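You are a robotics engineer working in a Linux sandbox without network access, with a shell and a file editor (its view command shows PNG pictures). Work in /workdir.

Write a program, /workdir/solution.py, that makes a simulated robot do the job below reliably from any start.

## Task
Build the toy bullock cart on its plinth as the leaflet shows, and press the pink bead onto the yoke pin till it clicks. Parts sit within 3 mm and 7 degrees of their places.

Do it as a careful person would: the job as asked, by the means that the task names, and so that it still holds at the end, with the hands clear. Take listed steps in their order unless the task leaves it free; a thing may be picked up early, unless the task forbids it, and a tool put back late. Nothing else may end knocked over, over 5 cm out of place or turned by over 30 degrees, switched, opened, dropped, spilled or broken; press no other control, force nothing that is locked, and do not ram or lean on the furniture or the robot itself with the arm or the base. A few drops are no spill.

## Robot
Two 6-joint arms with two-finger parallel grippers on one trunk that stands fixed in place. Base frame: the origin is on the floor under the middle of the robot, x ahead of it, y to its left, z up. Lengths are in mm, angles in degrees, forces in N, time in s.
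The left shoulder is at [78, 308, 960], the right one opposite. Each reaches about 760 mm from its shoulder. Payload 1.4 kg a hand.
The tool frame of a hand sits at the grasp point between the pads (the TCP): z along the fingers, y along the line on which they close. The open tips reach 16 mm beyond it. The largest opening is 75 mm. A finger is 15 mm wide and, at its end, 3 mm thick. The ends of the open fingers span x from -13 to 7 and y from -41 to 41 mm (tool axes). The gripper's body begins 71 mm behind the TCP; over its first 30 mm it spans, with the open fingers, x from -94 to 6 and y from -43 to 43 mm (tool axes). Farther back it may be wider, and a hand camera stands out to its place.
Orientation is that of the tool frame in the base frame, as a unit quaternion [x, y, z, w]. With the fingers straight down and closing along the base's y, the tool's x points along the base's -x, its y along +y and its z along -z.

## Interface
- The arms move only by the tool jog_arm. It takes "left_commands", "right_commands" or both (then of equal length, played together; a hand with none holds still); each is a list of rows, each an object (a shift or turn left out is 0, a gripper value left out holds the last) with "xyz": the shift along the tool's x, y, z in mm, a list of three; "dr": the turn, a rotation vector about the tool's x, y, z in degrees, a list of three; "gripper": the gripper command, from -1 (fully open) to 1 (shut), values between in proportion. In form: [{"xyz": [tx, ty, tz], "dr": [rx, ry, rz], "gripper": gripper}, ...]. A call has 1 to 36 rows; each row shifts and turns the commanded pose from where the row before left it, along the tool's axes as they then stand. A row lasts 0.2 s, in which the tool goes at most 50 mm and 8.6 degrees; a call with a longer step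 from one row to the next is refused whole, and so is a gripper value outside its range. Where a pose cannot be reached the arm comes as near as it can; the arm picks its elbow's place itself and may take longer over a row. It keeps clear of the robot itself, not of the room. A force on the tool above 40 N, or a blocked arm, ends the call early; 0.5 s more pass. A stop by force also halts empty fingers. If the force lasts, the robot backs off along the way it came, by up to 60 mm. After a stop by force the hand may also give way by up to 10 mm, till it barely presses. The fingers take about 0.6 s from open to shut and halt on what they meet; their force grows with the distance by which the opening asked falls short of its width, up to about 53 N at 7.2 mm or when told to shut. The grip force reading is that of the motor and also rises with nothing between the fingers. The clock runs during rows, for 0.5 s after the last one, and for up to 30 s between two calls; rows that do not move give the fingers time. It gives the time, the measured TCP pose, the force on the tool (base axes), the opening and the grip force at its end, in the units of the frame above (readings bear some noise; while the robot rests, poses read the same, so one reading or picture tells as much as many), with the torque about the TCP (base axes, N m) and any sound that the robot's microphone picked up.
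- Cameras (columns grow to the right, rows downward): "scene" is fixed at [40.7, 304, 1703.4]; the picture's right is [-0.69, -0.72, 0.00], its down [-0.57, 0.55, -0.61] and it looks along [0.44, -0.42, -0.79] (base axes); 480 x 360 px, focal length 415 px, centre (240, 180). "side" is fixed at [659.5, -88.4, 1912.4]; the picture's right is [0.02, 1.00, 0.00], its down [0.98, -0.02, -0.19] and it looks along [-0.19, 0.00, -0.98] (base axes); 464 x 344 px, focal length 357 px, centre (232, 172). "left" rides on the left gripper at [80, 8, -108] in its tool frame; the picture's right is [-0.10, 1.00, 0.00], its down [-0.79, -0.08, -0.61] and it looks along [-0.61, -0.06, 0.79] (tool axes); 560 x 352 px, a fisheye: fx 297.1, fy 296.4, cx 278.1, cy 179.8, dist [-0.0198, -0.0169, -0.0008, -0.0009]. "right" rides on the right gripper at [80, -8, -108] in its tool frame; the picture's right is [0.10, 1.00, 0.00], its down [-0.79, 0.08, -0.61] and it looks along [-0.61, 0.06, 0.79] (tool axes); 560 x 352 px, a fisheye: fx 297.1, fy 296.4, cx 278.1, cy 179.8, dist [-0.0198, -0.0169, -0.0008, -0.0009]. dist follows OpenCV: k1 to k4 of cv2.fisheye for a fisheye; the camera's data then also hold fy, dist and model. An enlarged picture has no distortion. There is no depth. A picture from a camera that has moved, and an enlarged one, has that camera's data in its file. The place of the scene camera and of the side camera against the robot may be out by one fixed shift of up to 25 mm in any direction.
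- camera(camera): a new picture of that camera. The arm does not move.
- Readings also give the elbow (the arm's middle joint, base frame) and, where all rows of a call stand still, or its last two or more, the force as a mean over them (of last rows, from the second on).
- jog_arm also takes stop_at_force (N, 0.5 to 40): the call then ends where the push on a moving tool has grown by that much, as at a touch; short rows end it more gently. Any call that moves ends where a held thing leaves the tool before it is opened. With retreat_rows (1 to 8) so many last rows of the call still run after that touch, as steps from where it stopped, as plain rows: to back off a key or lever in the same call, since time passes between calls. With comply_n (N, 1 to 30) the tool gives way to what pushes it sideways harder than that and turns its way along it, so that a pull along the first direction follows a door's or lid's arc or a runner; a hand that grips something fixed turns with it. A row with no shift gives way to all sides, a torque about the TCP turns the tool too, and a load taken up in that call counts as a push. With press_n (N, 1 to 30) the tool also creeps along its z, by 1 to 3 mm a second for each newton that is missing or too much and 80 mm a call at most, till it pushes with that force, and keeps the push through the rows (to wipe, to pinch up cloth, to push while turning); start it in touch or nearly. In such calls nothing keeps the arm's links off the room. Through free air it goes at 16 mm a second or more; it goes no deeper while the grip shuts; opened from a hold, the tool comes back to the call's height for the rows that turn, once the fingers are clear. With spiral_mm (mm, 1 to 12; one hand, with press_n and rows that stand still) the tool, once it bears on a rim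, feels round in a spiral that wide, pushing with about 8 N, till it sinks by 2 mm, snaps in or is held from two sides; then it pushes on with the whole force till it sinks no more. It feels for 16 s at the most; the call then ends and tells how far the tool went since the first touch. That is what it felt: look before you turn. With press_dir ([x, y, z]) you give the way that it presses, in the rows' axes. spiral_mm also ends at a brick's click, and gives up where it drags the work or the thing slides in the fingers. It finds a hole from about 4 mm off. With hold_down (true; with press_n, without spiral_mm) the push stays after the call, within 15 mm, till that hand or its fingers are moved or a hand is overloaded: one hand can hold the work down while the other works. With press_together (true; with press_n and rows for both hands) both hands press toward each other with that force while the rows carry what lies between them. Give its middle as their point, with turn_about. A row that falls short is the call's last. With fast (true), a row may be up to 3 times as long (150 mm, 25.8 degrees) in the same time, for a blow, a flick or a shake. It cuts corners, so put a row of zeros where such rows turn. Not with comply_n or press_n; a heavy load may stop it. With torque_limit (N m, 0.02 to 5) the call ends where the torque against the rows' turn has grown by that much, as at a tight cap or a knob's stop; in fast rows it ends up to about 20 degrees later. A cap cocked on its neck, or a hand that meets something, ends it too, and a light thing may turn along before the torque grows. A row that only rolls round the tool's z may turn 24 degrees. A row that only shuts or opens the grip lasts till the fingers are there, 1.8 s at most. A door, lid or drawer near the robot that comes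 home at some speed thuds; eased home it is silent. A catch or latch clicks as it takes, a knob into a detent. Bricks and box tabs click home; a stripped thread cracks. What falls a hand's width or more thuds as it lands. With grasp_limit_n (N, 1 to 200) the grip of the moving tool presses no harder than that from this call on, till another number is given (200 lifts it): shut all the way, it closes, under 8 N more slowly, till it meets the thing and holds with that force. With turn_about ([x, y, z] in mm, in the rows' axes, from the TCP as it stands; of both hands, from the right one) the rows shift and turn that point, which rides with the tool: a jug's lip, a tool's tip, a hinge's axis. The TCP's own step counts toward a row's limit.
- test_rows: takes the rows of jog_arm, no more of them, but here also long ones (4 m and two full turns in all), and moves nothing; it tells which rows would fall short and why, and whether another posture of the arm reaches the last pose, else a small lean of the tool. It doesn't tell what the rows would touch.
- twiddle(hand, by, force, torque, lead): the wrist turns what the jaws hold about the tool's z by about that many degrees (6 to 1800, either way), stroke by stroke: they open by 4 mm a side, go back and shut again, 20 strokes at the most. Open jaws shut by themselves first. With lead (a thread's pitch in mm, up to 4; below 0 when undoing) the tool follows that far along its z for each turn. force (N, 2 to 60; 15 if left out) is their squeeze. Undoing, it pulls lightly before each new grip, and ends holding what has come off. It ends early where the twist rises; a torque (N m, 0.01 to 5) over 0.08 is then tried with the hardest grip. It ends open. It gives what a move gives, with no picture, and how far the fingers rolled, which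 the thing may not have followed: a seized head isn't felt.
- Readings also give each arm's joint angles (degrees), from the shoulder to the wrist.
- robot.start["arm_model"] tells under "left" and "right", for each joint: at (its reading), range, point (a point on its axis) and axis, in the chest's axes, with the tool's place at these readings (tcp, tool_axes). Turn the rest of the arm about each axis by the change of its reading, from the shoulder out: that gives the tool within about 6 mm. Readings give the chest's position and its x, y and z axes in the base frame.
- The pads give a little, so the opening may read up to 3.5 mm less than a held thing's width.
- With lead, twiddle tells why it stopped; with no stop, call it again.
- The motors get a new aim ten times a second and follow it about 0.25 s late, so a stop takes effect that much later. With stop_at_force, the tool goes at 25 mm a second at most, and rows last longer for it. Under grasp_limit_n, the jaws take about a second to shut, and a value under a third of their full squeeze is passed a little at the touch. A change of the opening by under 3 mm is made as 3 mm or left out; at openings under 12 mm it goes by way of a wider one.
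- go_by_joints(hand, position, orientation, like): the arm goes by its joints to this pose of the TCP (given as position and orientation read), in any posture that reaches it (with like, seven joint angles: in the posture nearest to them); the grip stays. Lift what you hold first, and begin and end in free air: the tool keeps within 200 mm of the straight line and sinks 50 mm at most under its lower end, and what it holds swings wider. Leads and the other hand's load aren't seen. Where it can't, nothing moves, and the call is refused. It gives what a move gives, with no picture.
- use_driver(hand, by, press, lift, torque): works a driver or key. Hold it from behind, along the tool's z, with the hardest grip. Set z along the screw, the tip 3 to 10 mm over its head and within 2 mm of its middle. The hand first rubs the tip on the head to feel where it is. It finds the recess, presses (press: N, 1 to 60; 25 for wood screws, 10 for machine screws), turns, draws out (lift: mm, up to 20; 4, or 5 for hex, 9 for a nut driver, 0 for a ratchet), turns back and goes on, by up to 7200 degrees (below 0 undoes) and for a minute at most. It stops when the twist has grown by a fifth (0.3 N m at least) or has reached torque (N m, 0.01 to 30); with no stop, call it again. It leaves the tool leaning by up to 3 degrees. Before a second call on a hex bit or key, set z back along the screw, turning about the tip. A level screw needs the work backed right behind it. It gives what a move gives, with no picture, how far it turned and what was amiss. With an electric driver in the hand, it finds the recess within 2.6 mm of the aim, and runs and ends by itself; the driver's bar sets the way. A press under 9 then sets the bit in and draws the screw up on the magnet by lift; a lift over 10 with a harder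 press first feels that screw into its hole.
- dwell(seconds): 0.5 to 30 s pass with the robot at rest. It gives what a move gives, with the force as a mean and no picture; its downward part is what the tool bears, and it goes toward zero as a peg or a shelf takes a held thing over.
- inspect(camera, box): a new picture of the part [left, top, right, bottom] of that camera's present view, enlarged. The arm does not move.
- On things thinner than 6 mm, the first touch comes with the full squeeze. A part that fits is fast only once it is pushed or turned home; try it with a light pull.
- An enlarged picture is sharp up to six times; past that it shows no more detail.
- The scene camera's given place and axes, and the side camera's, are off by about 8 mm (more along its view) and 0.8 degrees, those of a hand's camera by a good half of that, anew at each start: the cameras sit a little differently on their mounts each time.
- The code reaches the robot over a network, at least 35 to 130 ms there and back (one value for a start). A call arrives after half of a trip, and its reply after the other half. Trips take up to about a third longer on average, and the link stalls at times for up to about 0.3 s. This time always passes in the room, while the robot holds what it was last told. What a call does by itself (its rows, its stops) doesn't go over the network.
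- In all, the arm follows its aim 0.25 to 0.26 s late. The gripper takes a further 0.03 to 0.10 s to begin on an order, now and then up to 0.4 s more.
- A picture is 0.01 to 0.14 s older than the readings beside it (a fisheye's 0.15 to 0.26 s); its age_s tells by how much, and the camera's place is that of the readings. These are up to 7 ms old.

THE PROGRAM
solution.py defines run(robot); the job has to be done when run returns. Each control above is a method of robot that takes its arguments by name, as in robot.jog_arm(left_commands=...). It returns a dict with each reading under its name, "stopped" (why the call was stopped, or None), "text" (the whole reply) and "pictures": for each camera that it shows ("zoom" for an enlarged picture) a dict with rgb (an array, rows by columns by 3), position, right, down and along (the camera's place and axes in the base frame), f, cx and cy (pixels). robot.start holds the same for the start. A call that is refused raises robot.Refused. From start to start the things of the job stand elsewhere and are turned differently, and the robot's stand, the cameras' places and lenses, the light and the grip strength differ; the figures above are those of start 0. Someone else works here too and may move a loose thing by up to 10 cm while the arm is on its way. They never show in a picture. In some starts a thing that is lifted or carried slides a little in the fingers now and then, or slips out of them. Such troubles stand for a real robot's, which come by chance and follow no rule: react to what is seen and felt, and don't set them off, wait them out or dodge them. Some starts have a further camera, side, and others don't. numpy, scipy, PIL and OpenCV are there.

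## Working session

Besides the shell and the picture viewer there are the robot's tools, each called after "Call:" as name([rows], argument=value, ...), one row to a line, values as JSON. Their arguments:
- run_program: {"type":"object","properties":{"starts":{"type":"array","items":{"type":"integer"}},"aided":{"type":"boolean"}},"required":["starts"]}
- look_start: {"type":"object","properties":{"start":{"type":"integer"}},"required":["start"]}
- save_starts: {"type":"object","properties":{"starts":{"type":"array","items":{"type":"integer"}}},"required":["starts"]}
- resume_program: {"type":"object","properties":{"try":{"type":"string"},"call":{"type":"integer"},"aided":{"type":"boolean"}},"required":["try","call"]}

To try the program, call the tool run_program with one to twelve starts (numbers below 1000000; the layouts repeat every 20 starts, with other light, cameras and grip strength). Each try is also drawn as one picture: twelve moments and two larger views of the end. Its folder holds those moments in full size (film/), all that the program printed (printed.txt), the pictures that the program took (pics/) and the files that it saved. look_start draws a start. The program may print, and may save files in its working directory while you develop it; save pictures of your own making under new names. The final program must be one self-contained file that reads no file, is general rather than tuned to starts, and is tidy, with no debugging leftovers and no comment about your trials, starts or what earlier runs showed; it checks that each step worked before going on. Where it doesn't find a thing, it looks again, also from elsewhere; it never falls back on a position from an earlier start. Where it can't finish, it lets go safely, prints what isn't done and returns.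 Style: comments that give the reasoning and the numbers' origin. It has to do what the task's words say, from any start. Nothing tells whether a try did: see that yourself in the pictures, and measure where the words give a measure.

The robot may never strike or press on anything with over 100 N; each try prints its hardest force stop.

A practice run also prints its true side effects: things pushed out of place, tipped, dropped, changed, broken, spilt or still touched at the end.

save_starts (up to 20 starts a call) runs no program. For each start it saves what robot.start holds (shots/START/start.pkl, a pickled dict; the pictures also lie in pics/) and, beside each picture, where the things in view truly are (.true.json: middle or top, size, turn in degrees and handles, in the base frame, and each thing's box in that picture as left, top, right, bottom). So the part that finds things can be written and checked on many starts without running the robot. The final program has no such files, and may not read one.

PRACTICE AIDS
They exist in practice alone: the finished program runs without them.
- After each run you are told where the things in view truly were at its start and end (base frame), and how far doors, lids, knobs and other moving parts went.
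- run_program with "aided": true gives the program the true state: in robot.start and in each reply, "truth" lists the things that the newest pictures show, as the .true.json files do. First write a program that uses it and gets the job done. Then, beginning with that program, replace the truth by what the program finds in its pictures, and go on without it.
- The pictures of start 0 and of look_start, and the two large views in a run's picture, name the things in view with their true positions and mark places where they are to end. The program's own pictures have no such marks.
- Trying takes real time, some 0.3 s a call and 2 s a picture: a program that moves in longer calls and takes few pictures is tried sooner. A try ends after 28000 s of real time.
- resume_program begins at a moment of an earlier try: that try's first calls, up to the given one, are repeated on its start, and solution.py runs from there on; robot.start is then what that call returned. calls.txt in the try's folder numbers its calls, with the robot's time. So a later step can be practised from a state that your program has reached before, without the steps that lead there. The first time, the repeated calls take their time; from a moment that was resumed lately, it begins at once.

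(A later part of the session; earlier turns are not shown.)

```bash
cd /workdir && wc -l src/* && cat src/i_job.py
```

```text
   305 src/a_geometry.py
   202 src/b_parts.py
   352 src/c_sight.py
   108 src/d_search.py
   247 src/e_world.py
   370 src/f_arm.py
   327 src/g_plan.py
   280 src/h_move.py
   643 src/i_job.py
  2834 total


# ---------------------------------------------------------------- picking and fitting

PRESSING = 12       # how much an upright tool matters for a push fit: leaning by 20 degrees it gives 22 N, by 40 only 12 N


def near_fingers(hand, part):
    """Points that a picture of the part at the fingertips has to hold."""
    points, tips = carry(part.pose(), part.shape.extremes), carry(hand.pose(), 10 * Z)
    return np.vstack([points[np.linalg.norm(points - tips, axis=1) < 110], around(tips, 45)])


class Fitting:
    """One go at fitting a held part, while the camera of its hand and that of the other hand watch from two sides."""

    def __init__(self, fitter, hand, station, copy):
        self.fitter, self.hand, self.station, self.copy = fitter, hand, station, copy
        self.part, self.watcher, self.sights, self.pressed = hand.held, None, [], False

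    def tool(self, gap):
        """The tool's pose with the part's tips that far before the mouths."""
        station = self.station
        return shift((station.depth + gap) * station.way_out()) @ station.pose() @ self.copy @ inverse(self.part.local)

    def tips(self):
        return carry(self.part.local @ inverse(self.copy), self.station.tips)

    def height(self):
        return self.station.miss(self.part)[:, 2].max()

    def gap(self):
        return self.station.miss(self.part)[:, 2].min() - self.station.depth

    def inside(self):
        """Whether the part is in so far that it would stay. It is then never pulled out again: if it is tilted,
        it locks in its hole and takes the cart along."""
        miss = self.station.miss(self.part)
        return self.pressed or (-8 < self.height() < 0.58 * self.station.depth
                                and np.linalg.norm(miss[:, :2], axis=1).max() < 4 + self.station.play)

    def doubt(self):
        """The covariance of the tips against their base, along the station's axes."""
        axes = self.station.pose()[:3, :3]
        return np.mean([axes.T @ self.part.doubt(self.station.base, mouth) @ axes for mouth in self.station.mouths()], 0)

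    def doubt_across(self):
        return np.sqrt(np.linalg.eigvalsh(self.doubt()[:2, :2])[-1])

    def scene(self):
        """What the pictures have to hold: the part, and enough of the base to tell where the mouths are."""
        middle, base = self.station.mouths().mean(0), self.station.base
        points = carry(base.pose(), base.shape.points[::5])
        return np.vstack([points[np.linalg.norm(points - middle, axis=1) < 100], around(middle, 45), near_fingers(self.hand, self.part)])

    def watch(self, *cameras):
        """Looks through these cameras, or through both."""
        seen, base = {}, self.station.base
        for camera in cameras or [self.hand.camera] + [self.watcher] * (self.watcher is not None):
            before = self.station.miss(self.part)  # DEV
            for thing, support in self.fitter.look(camera, self.scene(), self.part, base).support.items():
                seen[thing] = max(support, seen.get(thing, 0))
            log('   miss', self.station.miss(self.part).round(2).tolist(), 'was', before.round(1).tolist(), (rotvec(self.station.misfit(self.part)) / DEG).round(1), 'sd', np.sqrt(np.diag(self.doubt())).round(2))
        for thing in base, self.part:
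            if not cameras and seen.get(thing, 1) < World.FAIR - 0.05:
                thing.checked = thing is self.hand.held
                raise Trouble(f'the {thing.name} is not where it should be')

    def post_watcher(self):
        """Brings the other camera to where it will tell most about the tips, once they are just before the mouths."""
        fitter, world, hand, station = self.fitter, self.fitter.world, self.hand, self.station
        things, real, home = [self.part, station.base, *hand.fingers], world.remember(), self.tool(-station.depth)

        def judge(camera):
            world.foresee(camera.preview(points), things)
            return 14 * self.doubt_across() + 4 * np.sqrt(self.doubt()[2, 2])

        postures = [joints for joints in hand.joints_for(np.array([self.tool(6), home, home @ shift(-BACK_OFF * Z)]))
                    if np.all(np.isfinite(joints))] + [hand.joints]
        hand.stand(postures[0], hand.width)
        hand.wander(10)
        points = self.scene()
        world.foresee(hand.camera.preview(points), things)
        ranked = fitter.rank_views([fitter.other(hand)], station.mouths().mean(0) + 5 * station.way_out(), (240, 310, 390, 480), 32,
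                                   judge, self.sights, postures)
        world.restore(real)
        camera = fitter.take_view(ranked, self.sights)
        log('   views', len(ranked), [(round(r[0], 1), r[3].round(2).tolist()) for r in ranked[:3]], 'took', camera and self.sights[-1].round(2))
        if camera is not None:
            self.watcher = camera
            self.watch(camera)

    def approach(self):
        self.fitter.travel(self.hand, self.hand.joints_for(self.tool(25)))
        self.part.loosen(1, 0.3)
        self.watch(self.hand.camera)
        self.post_watcher()

    def line_up(self, aside):
        """Brings the tips before the mouths, till a look finds no more than a small correction to be made."""
        hand, station = self.hand, self.station
        for count in range(7):
            if Room(self.fitter.world, self.part).crowding(self.tool(-station.depth)[None], [hand.width], station.lift(), 7)[0] == np.inf:
                raise Trouble(f'there is no room for the hand as the {self.part.name} sits in it')
            if self.gap() > 17 or station.tilt(self.part) > (2.2 + 0.7 * count) * DEG:
                hand.slide(self.tool(13), pace=0.3)     # with all joints at work it may stray by 4 mm
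                hand.trim(self.tips(), station.mouths() + aside, 1.5, station.way_out(), 7)
            else:
                moved = hand.trim(self.tips(), station.mouths() + aside, 0.6, station.way_out(), 5)
                if moved < 2.5:
                    return
                if moved == np.inf:
                    self.back_out()
            self.watch()
            if self.doubt_across() > 0.65 and len(self.sights) < 2:
                self.post_watcher()
        raise Trouble(f'the {self.part.name} can not be lined up')

    def back_out(self):
        hand, way, gap = self.hand, self.station.way_out(), self.gap()
        if gap < -3:
            hand.withdraw((9 - gap) * way, 0.2)
        else:       # by one joint, so that the others keep their aim
            hand.go([hand.led_on(self.tips(), way, max(7 - gap, 4))], 0.2, free=False)
        self.fitter.shaken(hand)

    def wiggle(self, force, sideways):
        """Pushes the part in lightly, with a growing push all round and a twist to and fro."""
        axes, angles = self.station.pose()[:3, :3], np.arange(18) * 60 * DEG
        sizes = np.linspace(0.45, 1, len(angles)) * sideways
        sizes[[0, -1]] = 0
        pushes = np.c_[sizes * np.cos(angles), sizes * np.sin(angles), np.full(len(angles), -force)]
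        twists = np.outer(100 * sizes * np.sin(0.75 * angles) * (not self.part.kind.round), Z)
        self.hand.bear(self.tips().mean(0), np.c_[pushes @ axes.T, twists @ axes.T])
        log('   wiggled', self.station.miss(self.part).round(2).tolist())

    def enter(self):
        """Gets the tips into the mouths. After two misses the pictures are taken to be a little off, and it aims aside."""
        hand, station = self.hand, self.station
        for misses, offset in enumerate([(0, 0), (0, 0), (0, 1), (0, -1), (1, 0), (-1, 0)]):
            aside = 1.2 * station.pose()[:3, :2] @ np.linalg.eigh(self.doubt()[:2, :2])[1] @ offset
            self.line_up(aside)
            hand.stab(self.tips(), station.mouths() + aside, station.way_out(), min(station.depth + 2, 11))
            log('   stabbed', station.miss(self.part).round(2).tolist(), 'lag', ((hand.aim - hand.joints) / DEG).round(1))
            if self.height() > station.depth - 0.55 * min(station.depth, 11):       # held up on the rim: it feels about
                self.wiggle(1.2, 2.6 if self.part.name == 'bullock' else 1.7)
            self.fitter.shaken(hand, pushed=True)
            if self.gap() < -2:
                self.watch()
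                if station.engages(self.part) or self.inside():
                    return
            self.back_out()
            self.watch()
            if misses % 2 == 0:
                self.post_watcher()
        raise Trouble(f'the {self.part.name} does not go in')

    def seat(self):
        """Takes a part that has begun to go in home, or so near that its weight does the rest."""
        hand, station = self.hand, self.station
        falls = station.way_out()[2]
        for count, force in enumerate((0, 0, 2, 3.5)[int(falls > 0.5) + int(self.height() < 3.5):]):
            if station.miss(self.part)[:, 2].mean() < 1.5 + falls * (0.8 + 0.5 * count) + 2 * self.part.must_click:
                break
            if force:       # the arm gives by about 4 mm a newton
                self.wiggle(force + min(self.height(), 8) / 4, 0.7 + force / 2)
            else:
                hand.slide(*[self.tool(self.gap() + 3)] * count, self.tool(-station.depth - 2), pace=GENTLY, free=False)
                log('   slid', station.miss(self.part).round(2).tolist(), 'lag', ((hand.aim - hand.joints) / DEG).round(1))
            self.fitter.shaken(hand, pushed=True)
            self.watch()

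    def follow_lane(self):
        """Takes a wheel home along its lane. Each push starts 3 mm back and aims farther than the one before."""
        hand, lane = self.hand, self.station.lane
        for count in range(4):
            if self.height() < 1.5 + 0.2 * count:
                break
            height = min(self.height(), lane.depth)
            gate = carry(lane.pose(), lane.tips + height * Z)
            hand.trim(self.tips(), gate, 1.2, lane.way_out(), 3)
            hand.stab(self.tips(), gate, lane.way_out(), height + 2 + 1.5 * count)
            log('   slid', self.station.miss(self.part).round(2).tolist(), 'lane', lane.miss(self.part).round(1).tolist(), 'lag', ((hand.aim - hand.joints) / DEG).round(1))
            self.fitter.shaken(hand, pushed=True)
            self.watch()

    def press_home(self):
        """Presses ever harder, within the 6 to 30 N that push fits need, till there is a click. The robot ends the call
        where the wrist gives by 20 degrees; a push that leans a little toward the tool's own direction puts that off."""
        hand, self.pressed = self.hand, True
        way = unit(0.35 * hand.pose()[:3, 2] - self.station.way_out())
        try:
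            for force in (11, 14, 17, 20, 24, 29, 34):
                if self.part.must_click:
                    hand.bear(self.tips()[0], [np.r_[force * way, 0, 0, 0]])
                    log('   pressed', force, self.station.miss(self.part).round(2).tolist(), self.part.must_click)
            hand.relax()
        except Trouble:
            if hand.held is None:
                raise
        self.fitter.shaken(hand)
        if self.part.must_click:
            raise Trouble(f'the {self.part.name} does not click')

    def let_go(self):
        station, part, height = self.station, self.part, max(self.height(), 0)
        self.fitter.release(self.hand, station.base)
        self.fitter.shaken(self.hand)
        fall = height * station.way_out()[2] / 2
        station.assume(part, height - fall, 1 + fall)
        self.watch()
        part.checked = station.engages(part) if part.must_click else station.holds(part)
        if not part.checked:
            raise Trouble(f'the {part.name} does not sit right')

    def run(self, begun=False):
        """Fits the part, or only takes it home if it has begun to go in. From the side the wrist is too soft
        to press; a part that has to click is then left on its pin, to be taken anew from above."""
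        log('fit', self.part.name, 'at', self.station.pose()[:3, 3].round(), 'z', self.tool(0)[:3, 2].round(2), 'q', (self.hand.joints_for(self.tool(0)) / DEG).round())
        if not begun:
            self.approach()
        try:
            if not begun:
                self.enter()
            elif not self.part.must_click:
                self.post_watcher()
            if self.part.must_click and (begun or angle_between(self.hand.pose()[:3, 2], -Z) < 25 * DEG):
                self.press_home()
            elif self.station.lane is not None:
                self.follow_lane()
            else:
                self.seat()
            if not self.inside():
                raise Trouble(f'the {self.part.name} does not go home')
        except Trouble:
            if self.hand.held is not None and self.inside():
                self.let_go()
            elif self.hand.held is not None:
                self.hand.withdraw(max(20 - self.gap(), 10) * self.station.way_out(), 0.2)
                self.fitter.shaken(self.hand)
            raise
        self.let_go()


class Fitter(Robot):
    """Takes parts from where they lie to where they are wanted."""

    def __init__(self, robot):
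        super().__init__(robot)
        self.fitted = {}        # station: part

    def shaken(self, hand, pushed=False):
        """After a touch, the hand may have bent, the part slid in it and the plinth shifted. While it is pushed on,
        the bed rocks on its posts by up to 7 degrees."""
        hand.wander(30)
        if hand.held is not None:
            hand.held.loosen(1.5, 0.5)
        self.world.plinth.jolt(0.6)
        for station, part in self.fitted.items():
            station.assume(part, np.clip(station.misfit(part)[2, 3], 0, 3) if part.name == 'wheel' else 0, 0.5)
        if self.world.bed in self.fitted.values():
            self.world.bed.loosen(np.array([3.5 if pushed else 1, 0, 0]), 0, about=np.zeros(3))

    def choose_grasp(self, part, goals):
        """The route, hand, width and grasp. Where room is tight, the fingers open less, or take the part to a better
        place first."""
        loose, options = part.parent is None, []
        rest = Station(None, part.pose(), 0 if loose else 12, upright=PRESSING if part.must_click and not loose else 1)
        for spare, makeshift, drawback in ((14, False, 0), (8, False, 1.5), (9, True, 3.5))[:2 + (len(part.kind.makeshifts) > 0)]:
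            if all(cost > 2 + drawback for cost, _ in options):
                route = Route(self.world, self.hands, part, None if makeshift else goals, spare, makeshift)
                choice = route.pick(rest)
                options += [(choice[0] + drawback, (route, *choice[1:]))] if choice else []
        if not options:
            part.checked = False
            raise Trouble(f'there is no way to take the {part.name} to its place')
< truncated lines 288-381 >
...]), 13, OPEN)
        gaps = Room(self.world, part).arm_gaps(hand, np.tile(hand.joints, (3, 1)), openings)
        hand.grip(openings[np.argmax(np.minimum(gaps, 2.5))])
        hand.withdraw(-BACK_OFF * hand.pose()[:3, 2])

    def bring(self, part, goals):
        """Takes a part to one of the goals, if need be by way of other places, and returns that goal.
        With no goals, any place that is out of the way will do."""
        for _ in range(5):
            if part.parent in self.hands:
                hand, route = part.parent, Route(self.world, self.hands, part, goals, 14)
            else:
                begun = [goal for goal in goals or [] if goal.depth and part in self.world.scenery and goal.engages(part)]
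                hand, route = self.grasp(part, begun or goals)
                if begun and (part.must_click or begun[0].engages(part)):
                    Fitting(self, hand, begun[0], begun[0].copy_for(part)).run(begun=True)
                    return begun[0]
                hand.slide(shift(35 * Z) @ hand.pose(), pace=0.3, free=False)
                if route.pivot is not None and not part.kind.round:
                    self.see_roll(hand, route.pivot)
            station, copy = route.put(hand)
            if station.depth:
                Fitting(self, hand, station, copy).run()
            else:
                self.put_down(hand, station, copy)
            if goals is None or (station in goals and not part.must_click):
                return station
        raise Trouble(f'the {part.name} got no nearer to its place')


# ---------------------------------------------------------------- the job

def leaflet_steps(world):
    """The parts in the leaflet's order, each with its places."""
    plinth, bed, sides = world.plinth, world.bed, (1, -1)

    def pair(x):
        return [(x, 0, 0), (-x, 0, 0)]

    def on_deck(xs, ys):
        return [Station(bed, shift(x, y, DECK), 9) for x in xs for y in ys]

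    def on_axle(side):
        """A wheel hangs so low that its rim would catch the plinth's side. So from there on it is held high,
        which rocks the bed by half of what its pegs allow."""
        local, tips = along(side * Y, (0, side * (BOLSTER + HUB + 0.5), AXLE_Z)), [-HUB * Z]
        return Station(bed, local, 40, tips, 1.3, Station(plinth, on_posts @ turn(X, side * 3.5 * DEG) @ local, 27.5, tips))

    stakes, on_posts = np.multiply(STAKE_Y, sides), shift(BED_X, 0, POST_TOP)
    return [('bullock', [Station(plinth, shift(POCKET_X, side * POCKET_Y, POCKET_FLOOR), SLAB - POCKET_FLOOR, pair(34), 0.7)
                         for side in sides]),
            ('bed', [Station(plinth, on_posts, 8.7, pair(PEG_X))]),
            ('wheel', [on_axle(side) for side in sides]),
            ('linchpin', [Station(bed, shift(0, side * PIN_Y, AXLE_Z + 4.87), 11) for side in sides]),
            ('driver', on_deck([RIDER_X], [0])),
            ('churn', on_deck([-RIDER_X], [0])),
            ('yellow stake', on_deck([0], stakes)),
            ('red stake', on_deck([STAKE_X, -STAKE_X], stakes)),
            ('rail', [Station(bed, shift(0, y, DECK + STAKE_TOP), 12.2, pair(STAKE_X)) for y in stakes]),
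            ('yoke', [Station(bed, shift(YOKE_X, 0, POLE_TOP) @ turn(Z, 90 * DEG), 16.6, pair(20))]),
            ('bead', [Station(bed, shift(YOKE_X, 0, 15), 10, [(0, 0, 0)])])]


class Job(Fitter):
    PATIENCE = 7        # tries at one step
    # While the second of each pair is in its place, the first can't have left its own.
    HELD_BY = {'bed': 'wheel', 'wheel': 'linchpin', 'yellow stake': 'rail', 'red stake': 'rail', 'yoke': 'bead'}

    def __init__(self, robot):
        super().__init__(robot)
        self.steps, self.plinth_ready, self.failures = leaflet_steps(self.world), False, collections.Counter()
        for name, stations in self.steps:
            for part in self.world.named(name):
                part.seats = [(station.base, station.local) for station in stations]

    def loose_parts(self):
        return [part for part in self.world.parts if part not in self.world.racked]

    def survey(self):
        world = self.world
        self.search([world.left_tray, world.right_tray, world.plinth] + self.loose_parts())
        for thing in [world.left_tray, world.right_tray] + self.loose_parts() + [world.plinth]:
            self.locate(thing)

    def plinth_places(self):
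        """The plinth's own pose, and others near the table's edge in which it is clear of the trays. Each has a cost:
        for the move, for tight room, and for loose parts that would have to be cleared away."""
        world, yaws = self.world, turn(Z, np.arange(-180, 180, 5) * DEG)
        x, y, k = (grid.ravel() for grid in np.meshgrid((0, 12, 25, 45), np.arange(-180, 240, 5), np.arange(len(yaws))))
        edge = world.table.shape.points[:, 0].min() + abs(yaws[k, 0, :2]) @ PLINTH_HALF
        poses = world.table.pose() @ shift(np.c_[edge + x, y, 0 * x]) @ yaws[k]
        rims = np.vstack([carry(thing.pose(), thing.shape.points[::3]) for thing in (world.left_tray, world.right_tray)])
        gaps = outside_cart(carry(inverse(poses), rims[abs(rims[:, 2] - TABLE_TOP - 8) < 4])).min(1)
        costs = 3 + 12 * np.exp(-gaps / 6)
        order = np.argsort(costs + x / 15)
        order = order[gaps[order] > 4]
        order = order[np.unique((k // 3 + 100 * (y // 30))[order], return_index=True)[1]]      # the best of each neighbourhood
        poses, costs = np.vstack([world.plinth.pose()[None], poses[order]]), np.r_[0, costs[order]]
        for part in self.loose_parts():
            costs += 3 * (outside_cart(carry(inverse(poses) @ part.pose(), part.shape.extremes)).min(1) < 14)
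        return poses, costs

    def choose_plinth_place(self):
        """The plinth is loose, and mostly stands where the arms reach it only at full stretch. This imagines the whole
        job done at each of its places, and returns the one where that is easiest; None if that is where it stands."""
        world, hands = self.world, self.hands
        places, costs = self.plinth_places()
        world.plinth_stops, real = places[1::len(places) // 40 + 1], world.remember()
        work = [(world.plinth, Station(None, world.plinth.pose()))] + [
            pair for name, stations in self.steps for pair in zip(world.named(name), stations)]
        picks = [Route(world, hands, part, [], 14).table(Station(None, part.pose(), 12), True).min(-1) for part, _ in work]
        bead, pin = work[-1]
        work, picks = work + [(bead, Station(pin.base, pin.local, upright=PRESSING))], picks + [np.zeros(picks[-1].shape)]
        world.scenery = [world.plinth]
        for (part, station), pick in zip(work, picks):
            route = Route(world, hands, part, [], 5)
            tools, copies = (station.pose() @ route.grasps.tools).reshape(-1, 4, 4), route.grasps.tools.shape[1]
            tools, grasps = tools[tools[:, 2, 2] < 0.1], np.flatnonzero(tools[:, 2, 2] < 0.1) // copies
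            crowding = route.room.crowding(tools, route.opening(route.grasps.widths[grasps], station), station.lift())
            moves, best = places @ inverse(world.plinth.pose()), np.full(len(places), 25.0)
            for hand, own in zip(hands, pick):
                # A loose part can be put down and taken anew in any other way.
                anew = np.inf if part in world.racked else Route.REGRASP + (3 if np.isfinite(own).any() else 12)
                totals = crowding + route.grasps.costs[grasps] / 2 + np.minimum(own[grasps], anew)
                order = np.argsort(totals)[:np.sum(totals < 25)]
                order = order[np.unique(np.round(3 * tools[order, :3, 1:3]), axis=0, return_index=True)[1]]     # one for each direction
                best = np.minimum(best, (totals[order] + awkwardness(hand, moves[:, None] @ tools[order], (
                    moves[:, :3, :3] @ station.lift())[:, None], station.upright)).min(1, initial=np.inf))
            best[0] *= part is not world.plinth
            costs += best + best ** 2 / 20      # one hard step is worse than several that are a little awkward
            if part is not world.plinth:
                part.parent, part.local = station.base, station.local
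                world.scenery.append(part)
        world.restore(real)
        log('plinth to', places[costs.argmin()][:3, 3].round(), (rotvec(places[costs.argmin()]) / DEG).round(), 'cost %.0f stay %.0f of %d' % (costs.min(), costs[0], len(costs)))
        return places[costs.argmin()] if costs.argmin() else None

    def place_plinth(self):
        world = self.world
        self.survey()
        place = self.choose_plinth_place()
        world.plinth_place = world.plinth.pose() if place is None else place
        for part in self.loose_parts():
            if outside_cart(carry(inverse(world.plinth_place) @ part.pose(), part.shape.extremes)).min() < 14:
                self.bring(part, None)
        if place is not None:
            self.bring(world.plinth, [Station(None, place)])
        self.plinth_ready = True

    def add_part(self, name, stations):
        free = [station for station in stations if station not in self.fitted]
        parts = [part for part in self.world.named(name) if part not in self.fitted.values()]
        # What is in hand or half fitted comes first; of racked parts the nearest, which frees the way to the others.
        # After repeated failures another one has its turn.
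        parts.sort(key=lambda part: (part.parent not in self.hands + [free[0].base], len(part.grips) // 3, part.middle()[0]))
        part = parts[0]
        self.locate(free[0].base)
        self.locate(part)
        there = [station for station in free if part.parent not in self.hands and station.holds(part)]
        station = there[0] if there else self.bring(part, free)
        part.hand_over(station.base)
        self.fitted[station] = part

    def audit(self):
        """Looks the cart over from near by. A part that two views fail to show in its place, and none does, counts as
        loose again. Returns whether there is no such part."""
        world, unsure, misses, sights = self.world, dict(self.fitted), collections.Counter(), []
        self.locate(world.plinth)
        while unsure and len(sights) < 5:
            parts = list(unsure.values())
            points = np.vstack([around(part.middle(), min(part.shape.reach, 60) + 20) for part in parts])
            camera = self.view(parts, points, (250, 320), 42, sights)
            if camera is None:
                break
            self.shaken(camera.hand)
            for station, part in unsure.items():
                station.assume(part, 0.5, 1.5)
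            support = self.look(camera, points, world.plinth, *parts).support
            for station, part in list(unsure.items()):
                if support.get(part, 0) > part.good - 0.1 and station.holds(part):
                    del unsure[station]
                elif part in support:
                    log('   unsure', part.name, round(support[part], 2), station.miss(part).round(1).tolist(), round(station.tilt(part) / DEG))
                    misses[part] += 1
        firm = {part.name for station, part in self.fitted.items() if station not in unsure}
        amiss = {station: part for station, part in unsure.items() if misses[part] > 1 and self.HELD_BY.get(part.name) not in firm}
        for station, part in amiss.items():
            log('TROUBLE', 'audit', part.name)
            part.checked = False
            del self.fitted[station]
        return not amiss

    def free_hands(self, let_go):
        """Gets both hands into free air; a held part is put down if so wanted."""
        for hand in self.hands:
            if hand.held is not None:
                hand.withdraw(15 * Z)
                hand.held.jolt(1)
            elif Room(self.world).arm_gaps(hand, hand.joints[None], [hand.width])[0] < 8:
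                hand.grip(np.clip(hand.width + 9, 13, OPEN))
                hand.withdraw(-BACK_OFF * hand.pose()[:3, 2])
        for hand in self.hands:
            if hand.held is not None and let_go:
                self.bring(hand.held, None)

    def next_step(self):
        if not self.plinth_ready:
            return 'plinth', self.place_plinth
        for name, stations in self.steps:
            if not all(station in self.fitted for station in stations):
                return name, lambda: self.add_part(name, stations)
        return 'check', self.audit

    def build(self):
        """Does the first step that isn't done, till the finished cart has passed its check. After every second failure
        the part is taken anew, and the cart is checked."""
        failed = False
        while True:
            name, step = self.next_step()
            try:
                if failed:
                    failed, anew = False, self.failures[name] % 2 == 0
                    self.free_hands(anew)
                    if anew and self.fitted and not self.audit():
                        continue
                checkpoint(self)
                passed = step()
                if passed:
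                    return
                if name == 'check':
                    raise Trouble('not all parts are seen in their places')
                self.failures[name] = max(0, self.failures[name] - 2)
            except (Trouble, ValueError) as trouble:        # the latter from a picture with next to nothing in it
                log('TROUBLE', trouble if isinstance(trouble, Trouble) else __import__('traceback').format_exc())
                self.failures[name], failed = self.failures[name] + 1, True
                if self.failures[name] >= self.PATIENCE:
                    raise Trouble(trouble)

    def undone(self):
        return [name for name, stations in self.steps for station in stations if station not in self.fitted]

    def stand_clear(self):
        """Puts down what is held and takes both hands away. Where that fails, a hand lets go just above what lies under it."""
        for last_resort in (False, False, True):
            try:
                for hand in self.hands:
                    if last_resort and hand.held is not None:
                        points = carry(hand.held.pose(), hand.held.shape.extremes)
                        hand.withdraw((3 - (points[:, 2] - self.world.ground(points)).min()) * Z, GENTLY)
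                        self.release(hand, None)
                self.free_hands(True)
                for hand in self.hands:
                    self.park(hand)
                return
            except (Trouble, ValueError):
                continue


def run(robot):
    job = Job(robot)
    try:
        job.build()
        print('The cart is built, and the bead has clicked.')
    except Trouble as trouble:
        print(f'Gave up, because {trouble}. Not done: {", ".join(job.undone()) or "the last check"}.')
    job.stand_clear()


def log(*words):
    print(*words)


def checkpoint(job):
    pass
```

```bash
cd /workdir && sed -n 286,385p src/i_job.py
```

```text
            log('pick', part.name, hand.name, 'cost %.1f' % route.cost, 'direct' if route.next in route.goals else 'via', 'w %.1f' % width, 'at', tool[:3, 3].round(), 'z', tool[:3, 2].round(2), 'grasp', grasp[:3, 3].round(), 'q', (hand.joints_for(tool) / DEG).round())
            # The fingers open wider than planned where that leaves them more room.
            openings = np.minimum(route.opening(width) + np.arange(0, 13, 4), OPEN)
            costs = Room(self.world).crowding(np.tile(tool, (4, 1, 1)), openings, np.zeros(3), 5) - 0.02 * openings
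            log('   opening', openings[costs.argmin()] - route.opening(width), costs.round(2))
            self.travel(hand, hand.joints_for(tool @ shift(-BACK_OFF * Z)), openings[costs.argmin()])
            part.jolt(0.5)
            if self.spot(hand.camera, part, np.vstack([near_fingers(hand, part), around(tool[:3, 3], 50)])):
                copies = part.kind.copies[part.kind.alike] @ grasp
                changes = inverse(tool) @ part.pose() @ copies
                best = np.argmax(np.trace(changes, axis1=1, axis2=2))
                if np.linalg.norm(changes[best, :3, 3]) < 16 and np.linalg.norm(rotvec(changes[best])) < 12 * DEG:
                    return hand, route, width, copies[best]
            elif part.parent is not None:
                part.parent.checked = False
        raise Trouble(f'the {part.name} does not stay where it is seen')

    def grasp(self, part, goals):
        """Grasps a part in a way that leads to one of its goals. Returns the hand and the route."""
        hand, route, width, grasp = self.reach_for(part, goals)
        part.grips.append((hand, grasp))

        def tool(gap=0):
            return part.pose() @ grasp @ shift(-gap * Z)

        def miss():
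            return (inverse(hand.pose()) @ tool())[:3, 3]

        part.checked = False
        aside = int(np.linalg.norm(miss()[:2]) > 3)
        hand.slide(*[tool(0.8 * BACK_OFF)] * aside, tool(11), tool(2), pace=[0.5] * (1 + aside) + [GENTLY])
        for count in range(3):
            part.jolt(0.3)
            if self.look(hand.camera, near_fingers(hand, part), part).support.get(part, 0) < World.FAIR - 0.05:
                raise Trouble(f'the {part.name} is not between the fingers')
            moved = hand.trim(np.zeros((1, 3)), tool()[None, :3, 3], 1.8)
            if moved < 6 or (np.linalg.norm(miss()) < 3.5 and (moved == np.inf or count == 2)):
                break
        else:
            raise Trouble(f'the fingers do not get round the {part.name}')
        aside = miss()[1]
        log('  grasp error', miss().round(1), (rotvec(inverse(hand.pose()) @ tool()) / DEG).round(1))
        hand.grip(0)
        log('  width', hand.width)
        if not (max(width - 4.5, 0.5) if route.pivot is None else 3) < hand.width < width + 2.5:         # the pads give by up to 3.5 mm
            raise Trouble(f'the fingers closed to {hand.width:.0f} mm on the {part.name}, not to {width:.0f} mm')
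        part.hand_over(hand)
        part.local, part.checked, hand.held = shift(-aside * Y) @ part.local, True, part
        part.loosen(3, np.array([0.8, 1, 0.8]))
        return hand, route

    def see_roll(self, hand, pivot):
        """A bar or a base that is pinched aslant may stay so, or roll till its faces lie on the pads."""
        world, part = self.world, hand.held
        period, sliding = (np.pi, 2.5) if part.name == 'bullock' else (np.pi / 2, 0.7)
        tilt = (np.arctan2(part.local[1, 2], part.local[1, 1]) + (period - np.pi) / 2) % period - period / 2
        picture, before, tries = hand.camera.zoom(near_fingers(hand, part)), world.remember(), []
        for roll in np.linspace(0, tilt, int(abs(tilt) / (8 * DEG)) + 2):
            part.local = shift(pivot) @ turn(part.local[:3, 0], roll) @ shift(-pivot) @ part.local
            part.loosen(3, sliding)
            tries.append((self.read(picture, part).support.get(part, 0), world.remember()))
            log('   roll', round(roll / DEG), 'of', round(tilt / DEG), round(tries[-1][0], 2), 'left', round(np.arctan2(part.local[1, 2], part.local[1, 1]) / DEG, 1))
            world.restore(before)
        world.restore(max(tries, key=lambda one: one[0])[1])

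    def put_down(self, hand, station, copy):
        part = hand.held

        def tool(gap):
            return shift(gap * Z) @ station.pose() @ copy @ inverse(part.local)

        log('put', part.name, 'at', station.pose()[:3, 3].round(), 'up', station.pose()[:3, 2].round(2), 'z', tool(0)[:3, 2].round(2))
        self.travel(hand, hand.joints_for(tool(25)))
        self.look(hand.camera, around(part.middle(), min(part.shape.reach + 80, 150)), part)
        hand.slide(tool(7), tool(-2), pace=(0.3, GENTLY), free=False)
        self.release(hand, None)
        part.put(None, self.world.settle(part.shape, station.pose() @ copy), 0.1, 0.1)
        part.jolt(1.5)
        self.spot(hand.camera, part, around(part.middle(), min(part.shape.reach + 40, 150)))

    def release(self, hand, base):
        """Opens the fingers as far as there is room for, and draws them back."""
        part, hand.held = hand.held, None
        part.hand_over(base)
        openings = np.clip(hand.width + np.array([20, 14, 9]), 13, OPEN)
        gaps = Room(self.world, part).arm_gaps(hand, np.tile(hand.joints, (3, 1)), openings)
        hand.grip(openings[np.argmax(np.minimum(gaps, 2.5))])
        hand.withdraw(-BACK_OFF * hand.pose()[:3, 2])

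    def bring(self, part, goals):
        """Takes a part to one of the goals, if need be by way of other places, and returns that goal.
        With no goals, any place that is out of the way will do."""
        for _ in range(5):
            if part.parent in self.hands:
                hand, route = part.parent, Route(self.world, self.hands, part, goals, 14)
            else:
                begun = [goal for goal in goals or [] if goal.depth and part in self.world.scenery and goal.engages(part)]
                hand, route = self.grasp(part, begun or goals)
                if begun and (part.must_click or begun[0].engages(part)):
                    Fitting(self, hand, begun[0], begun[0].copy_for(part)).run(begun=True)
```

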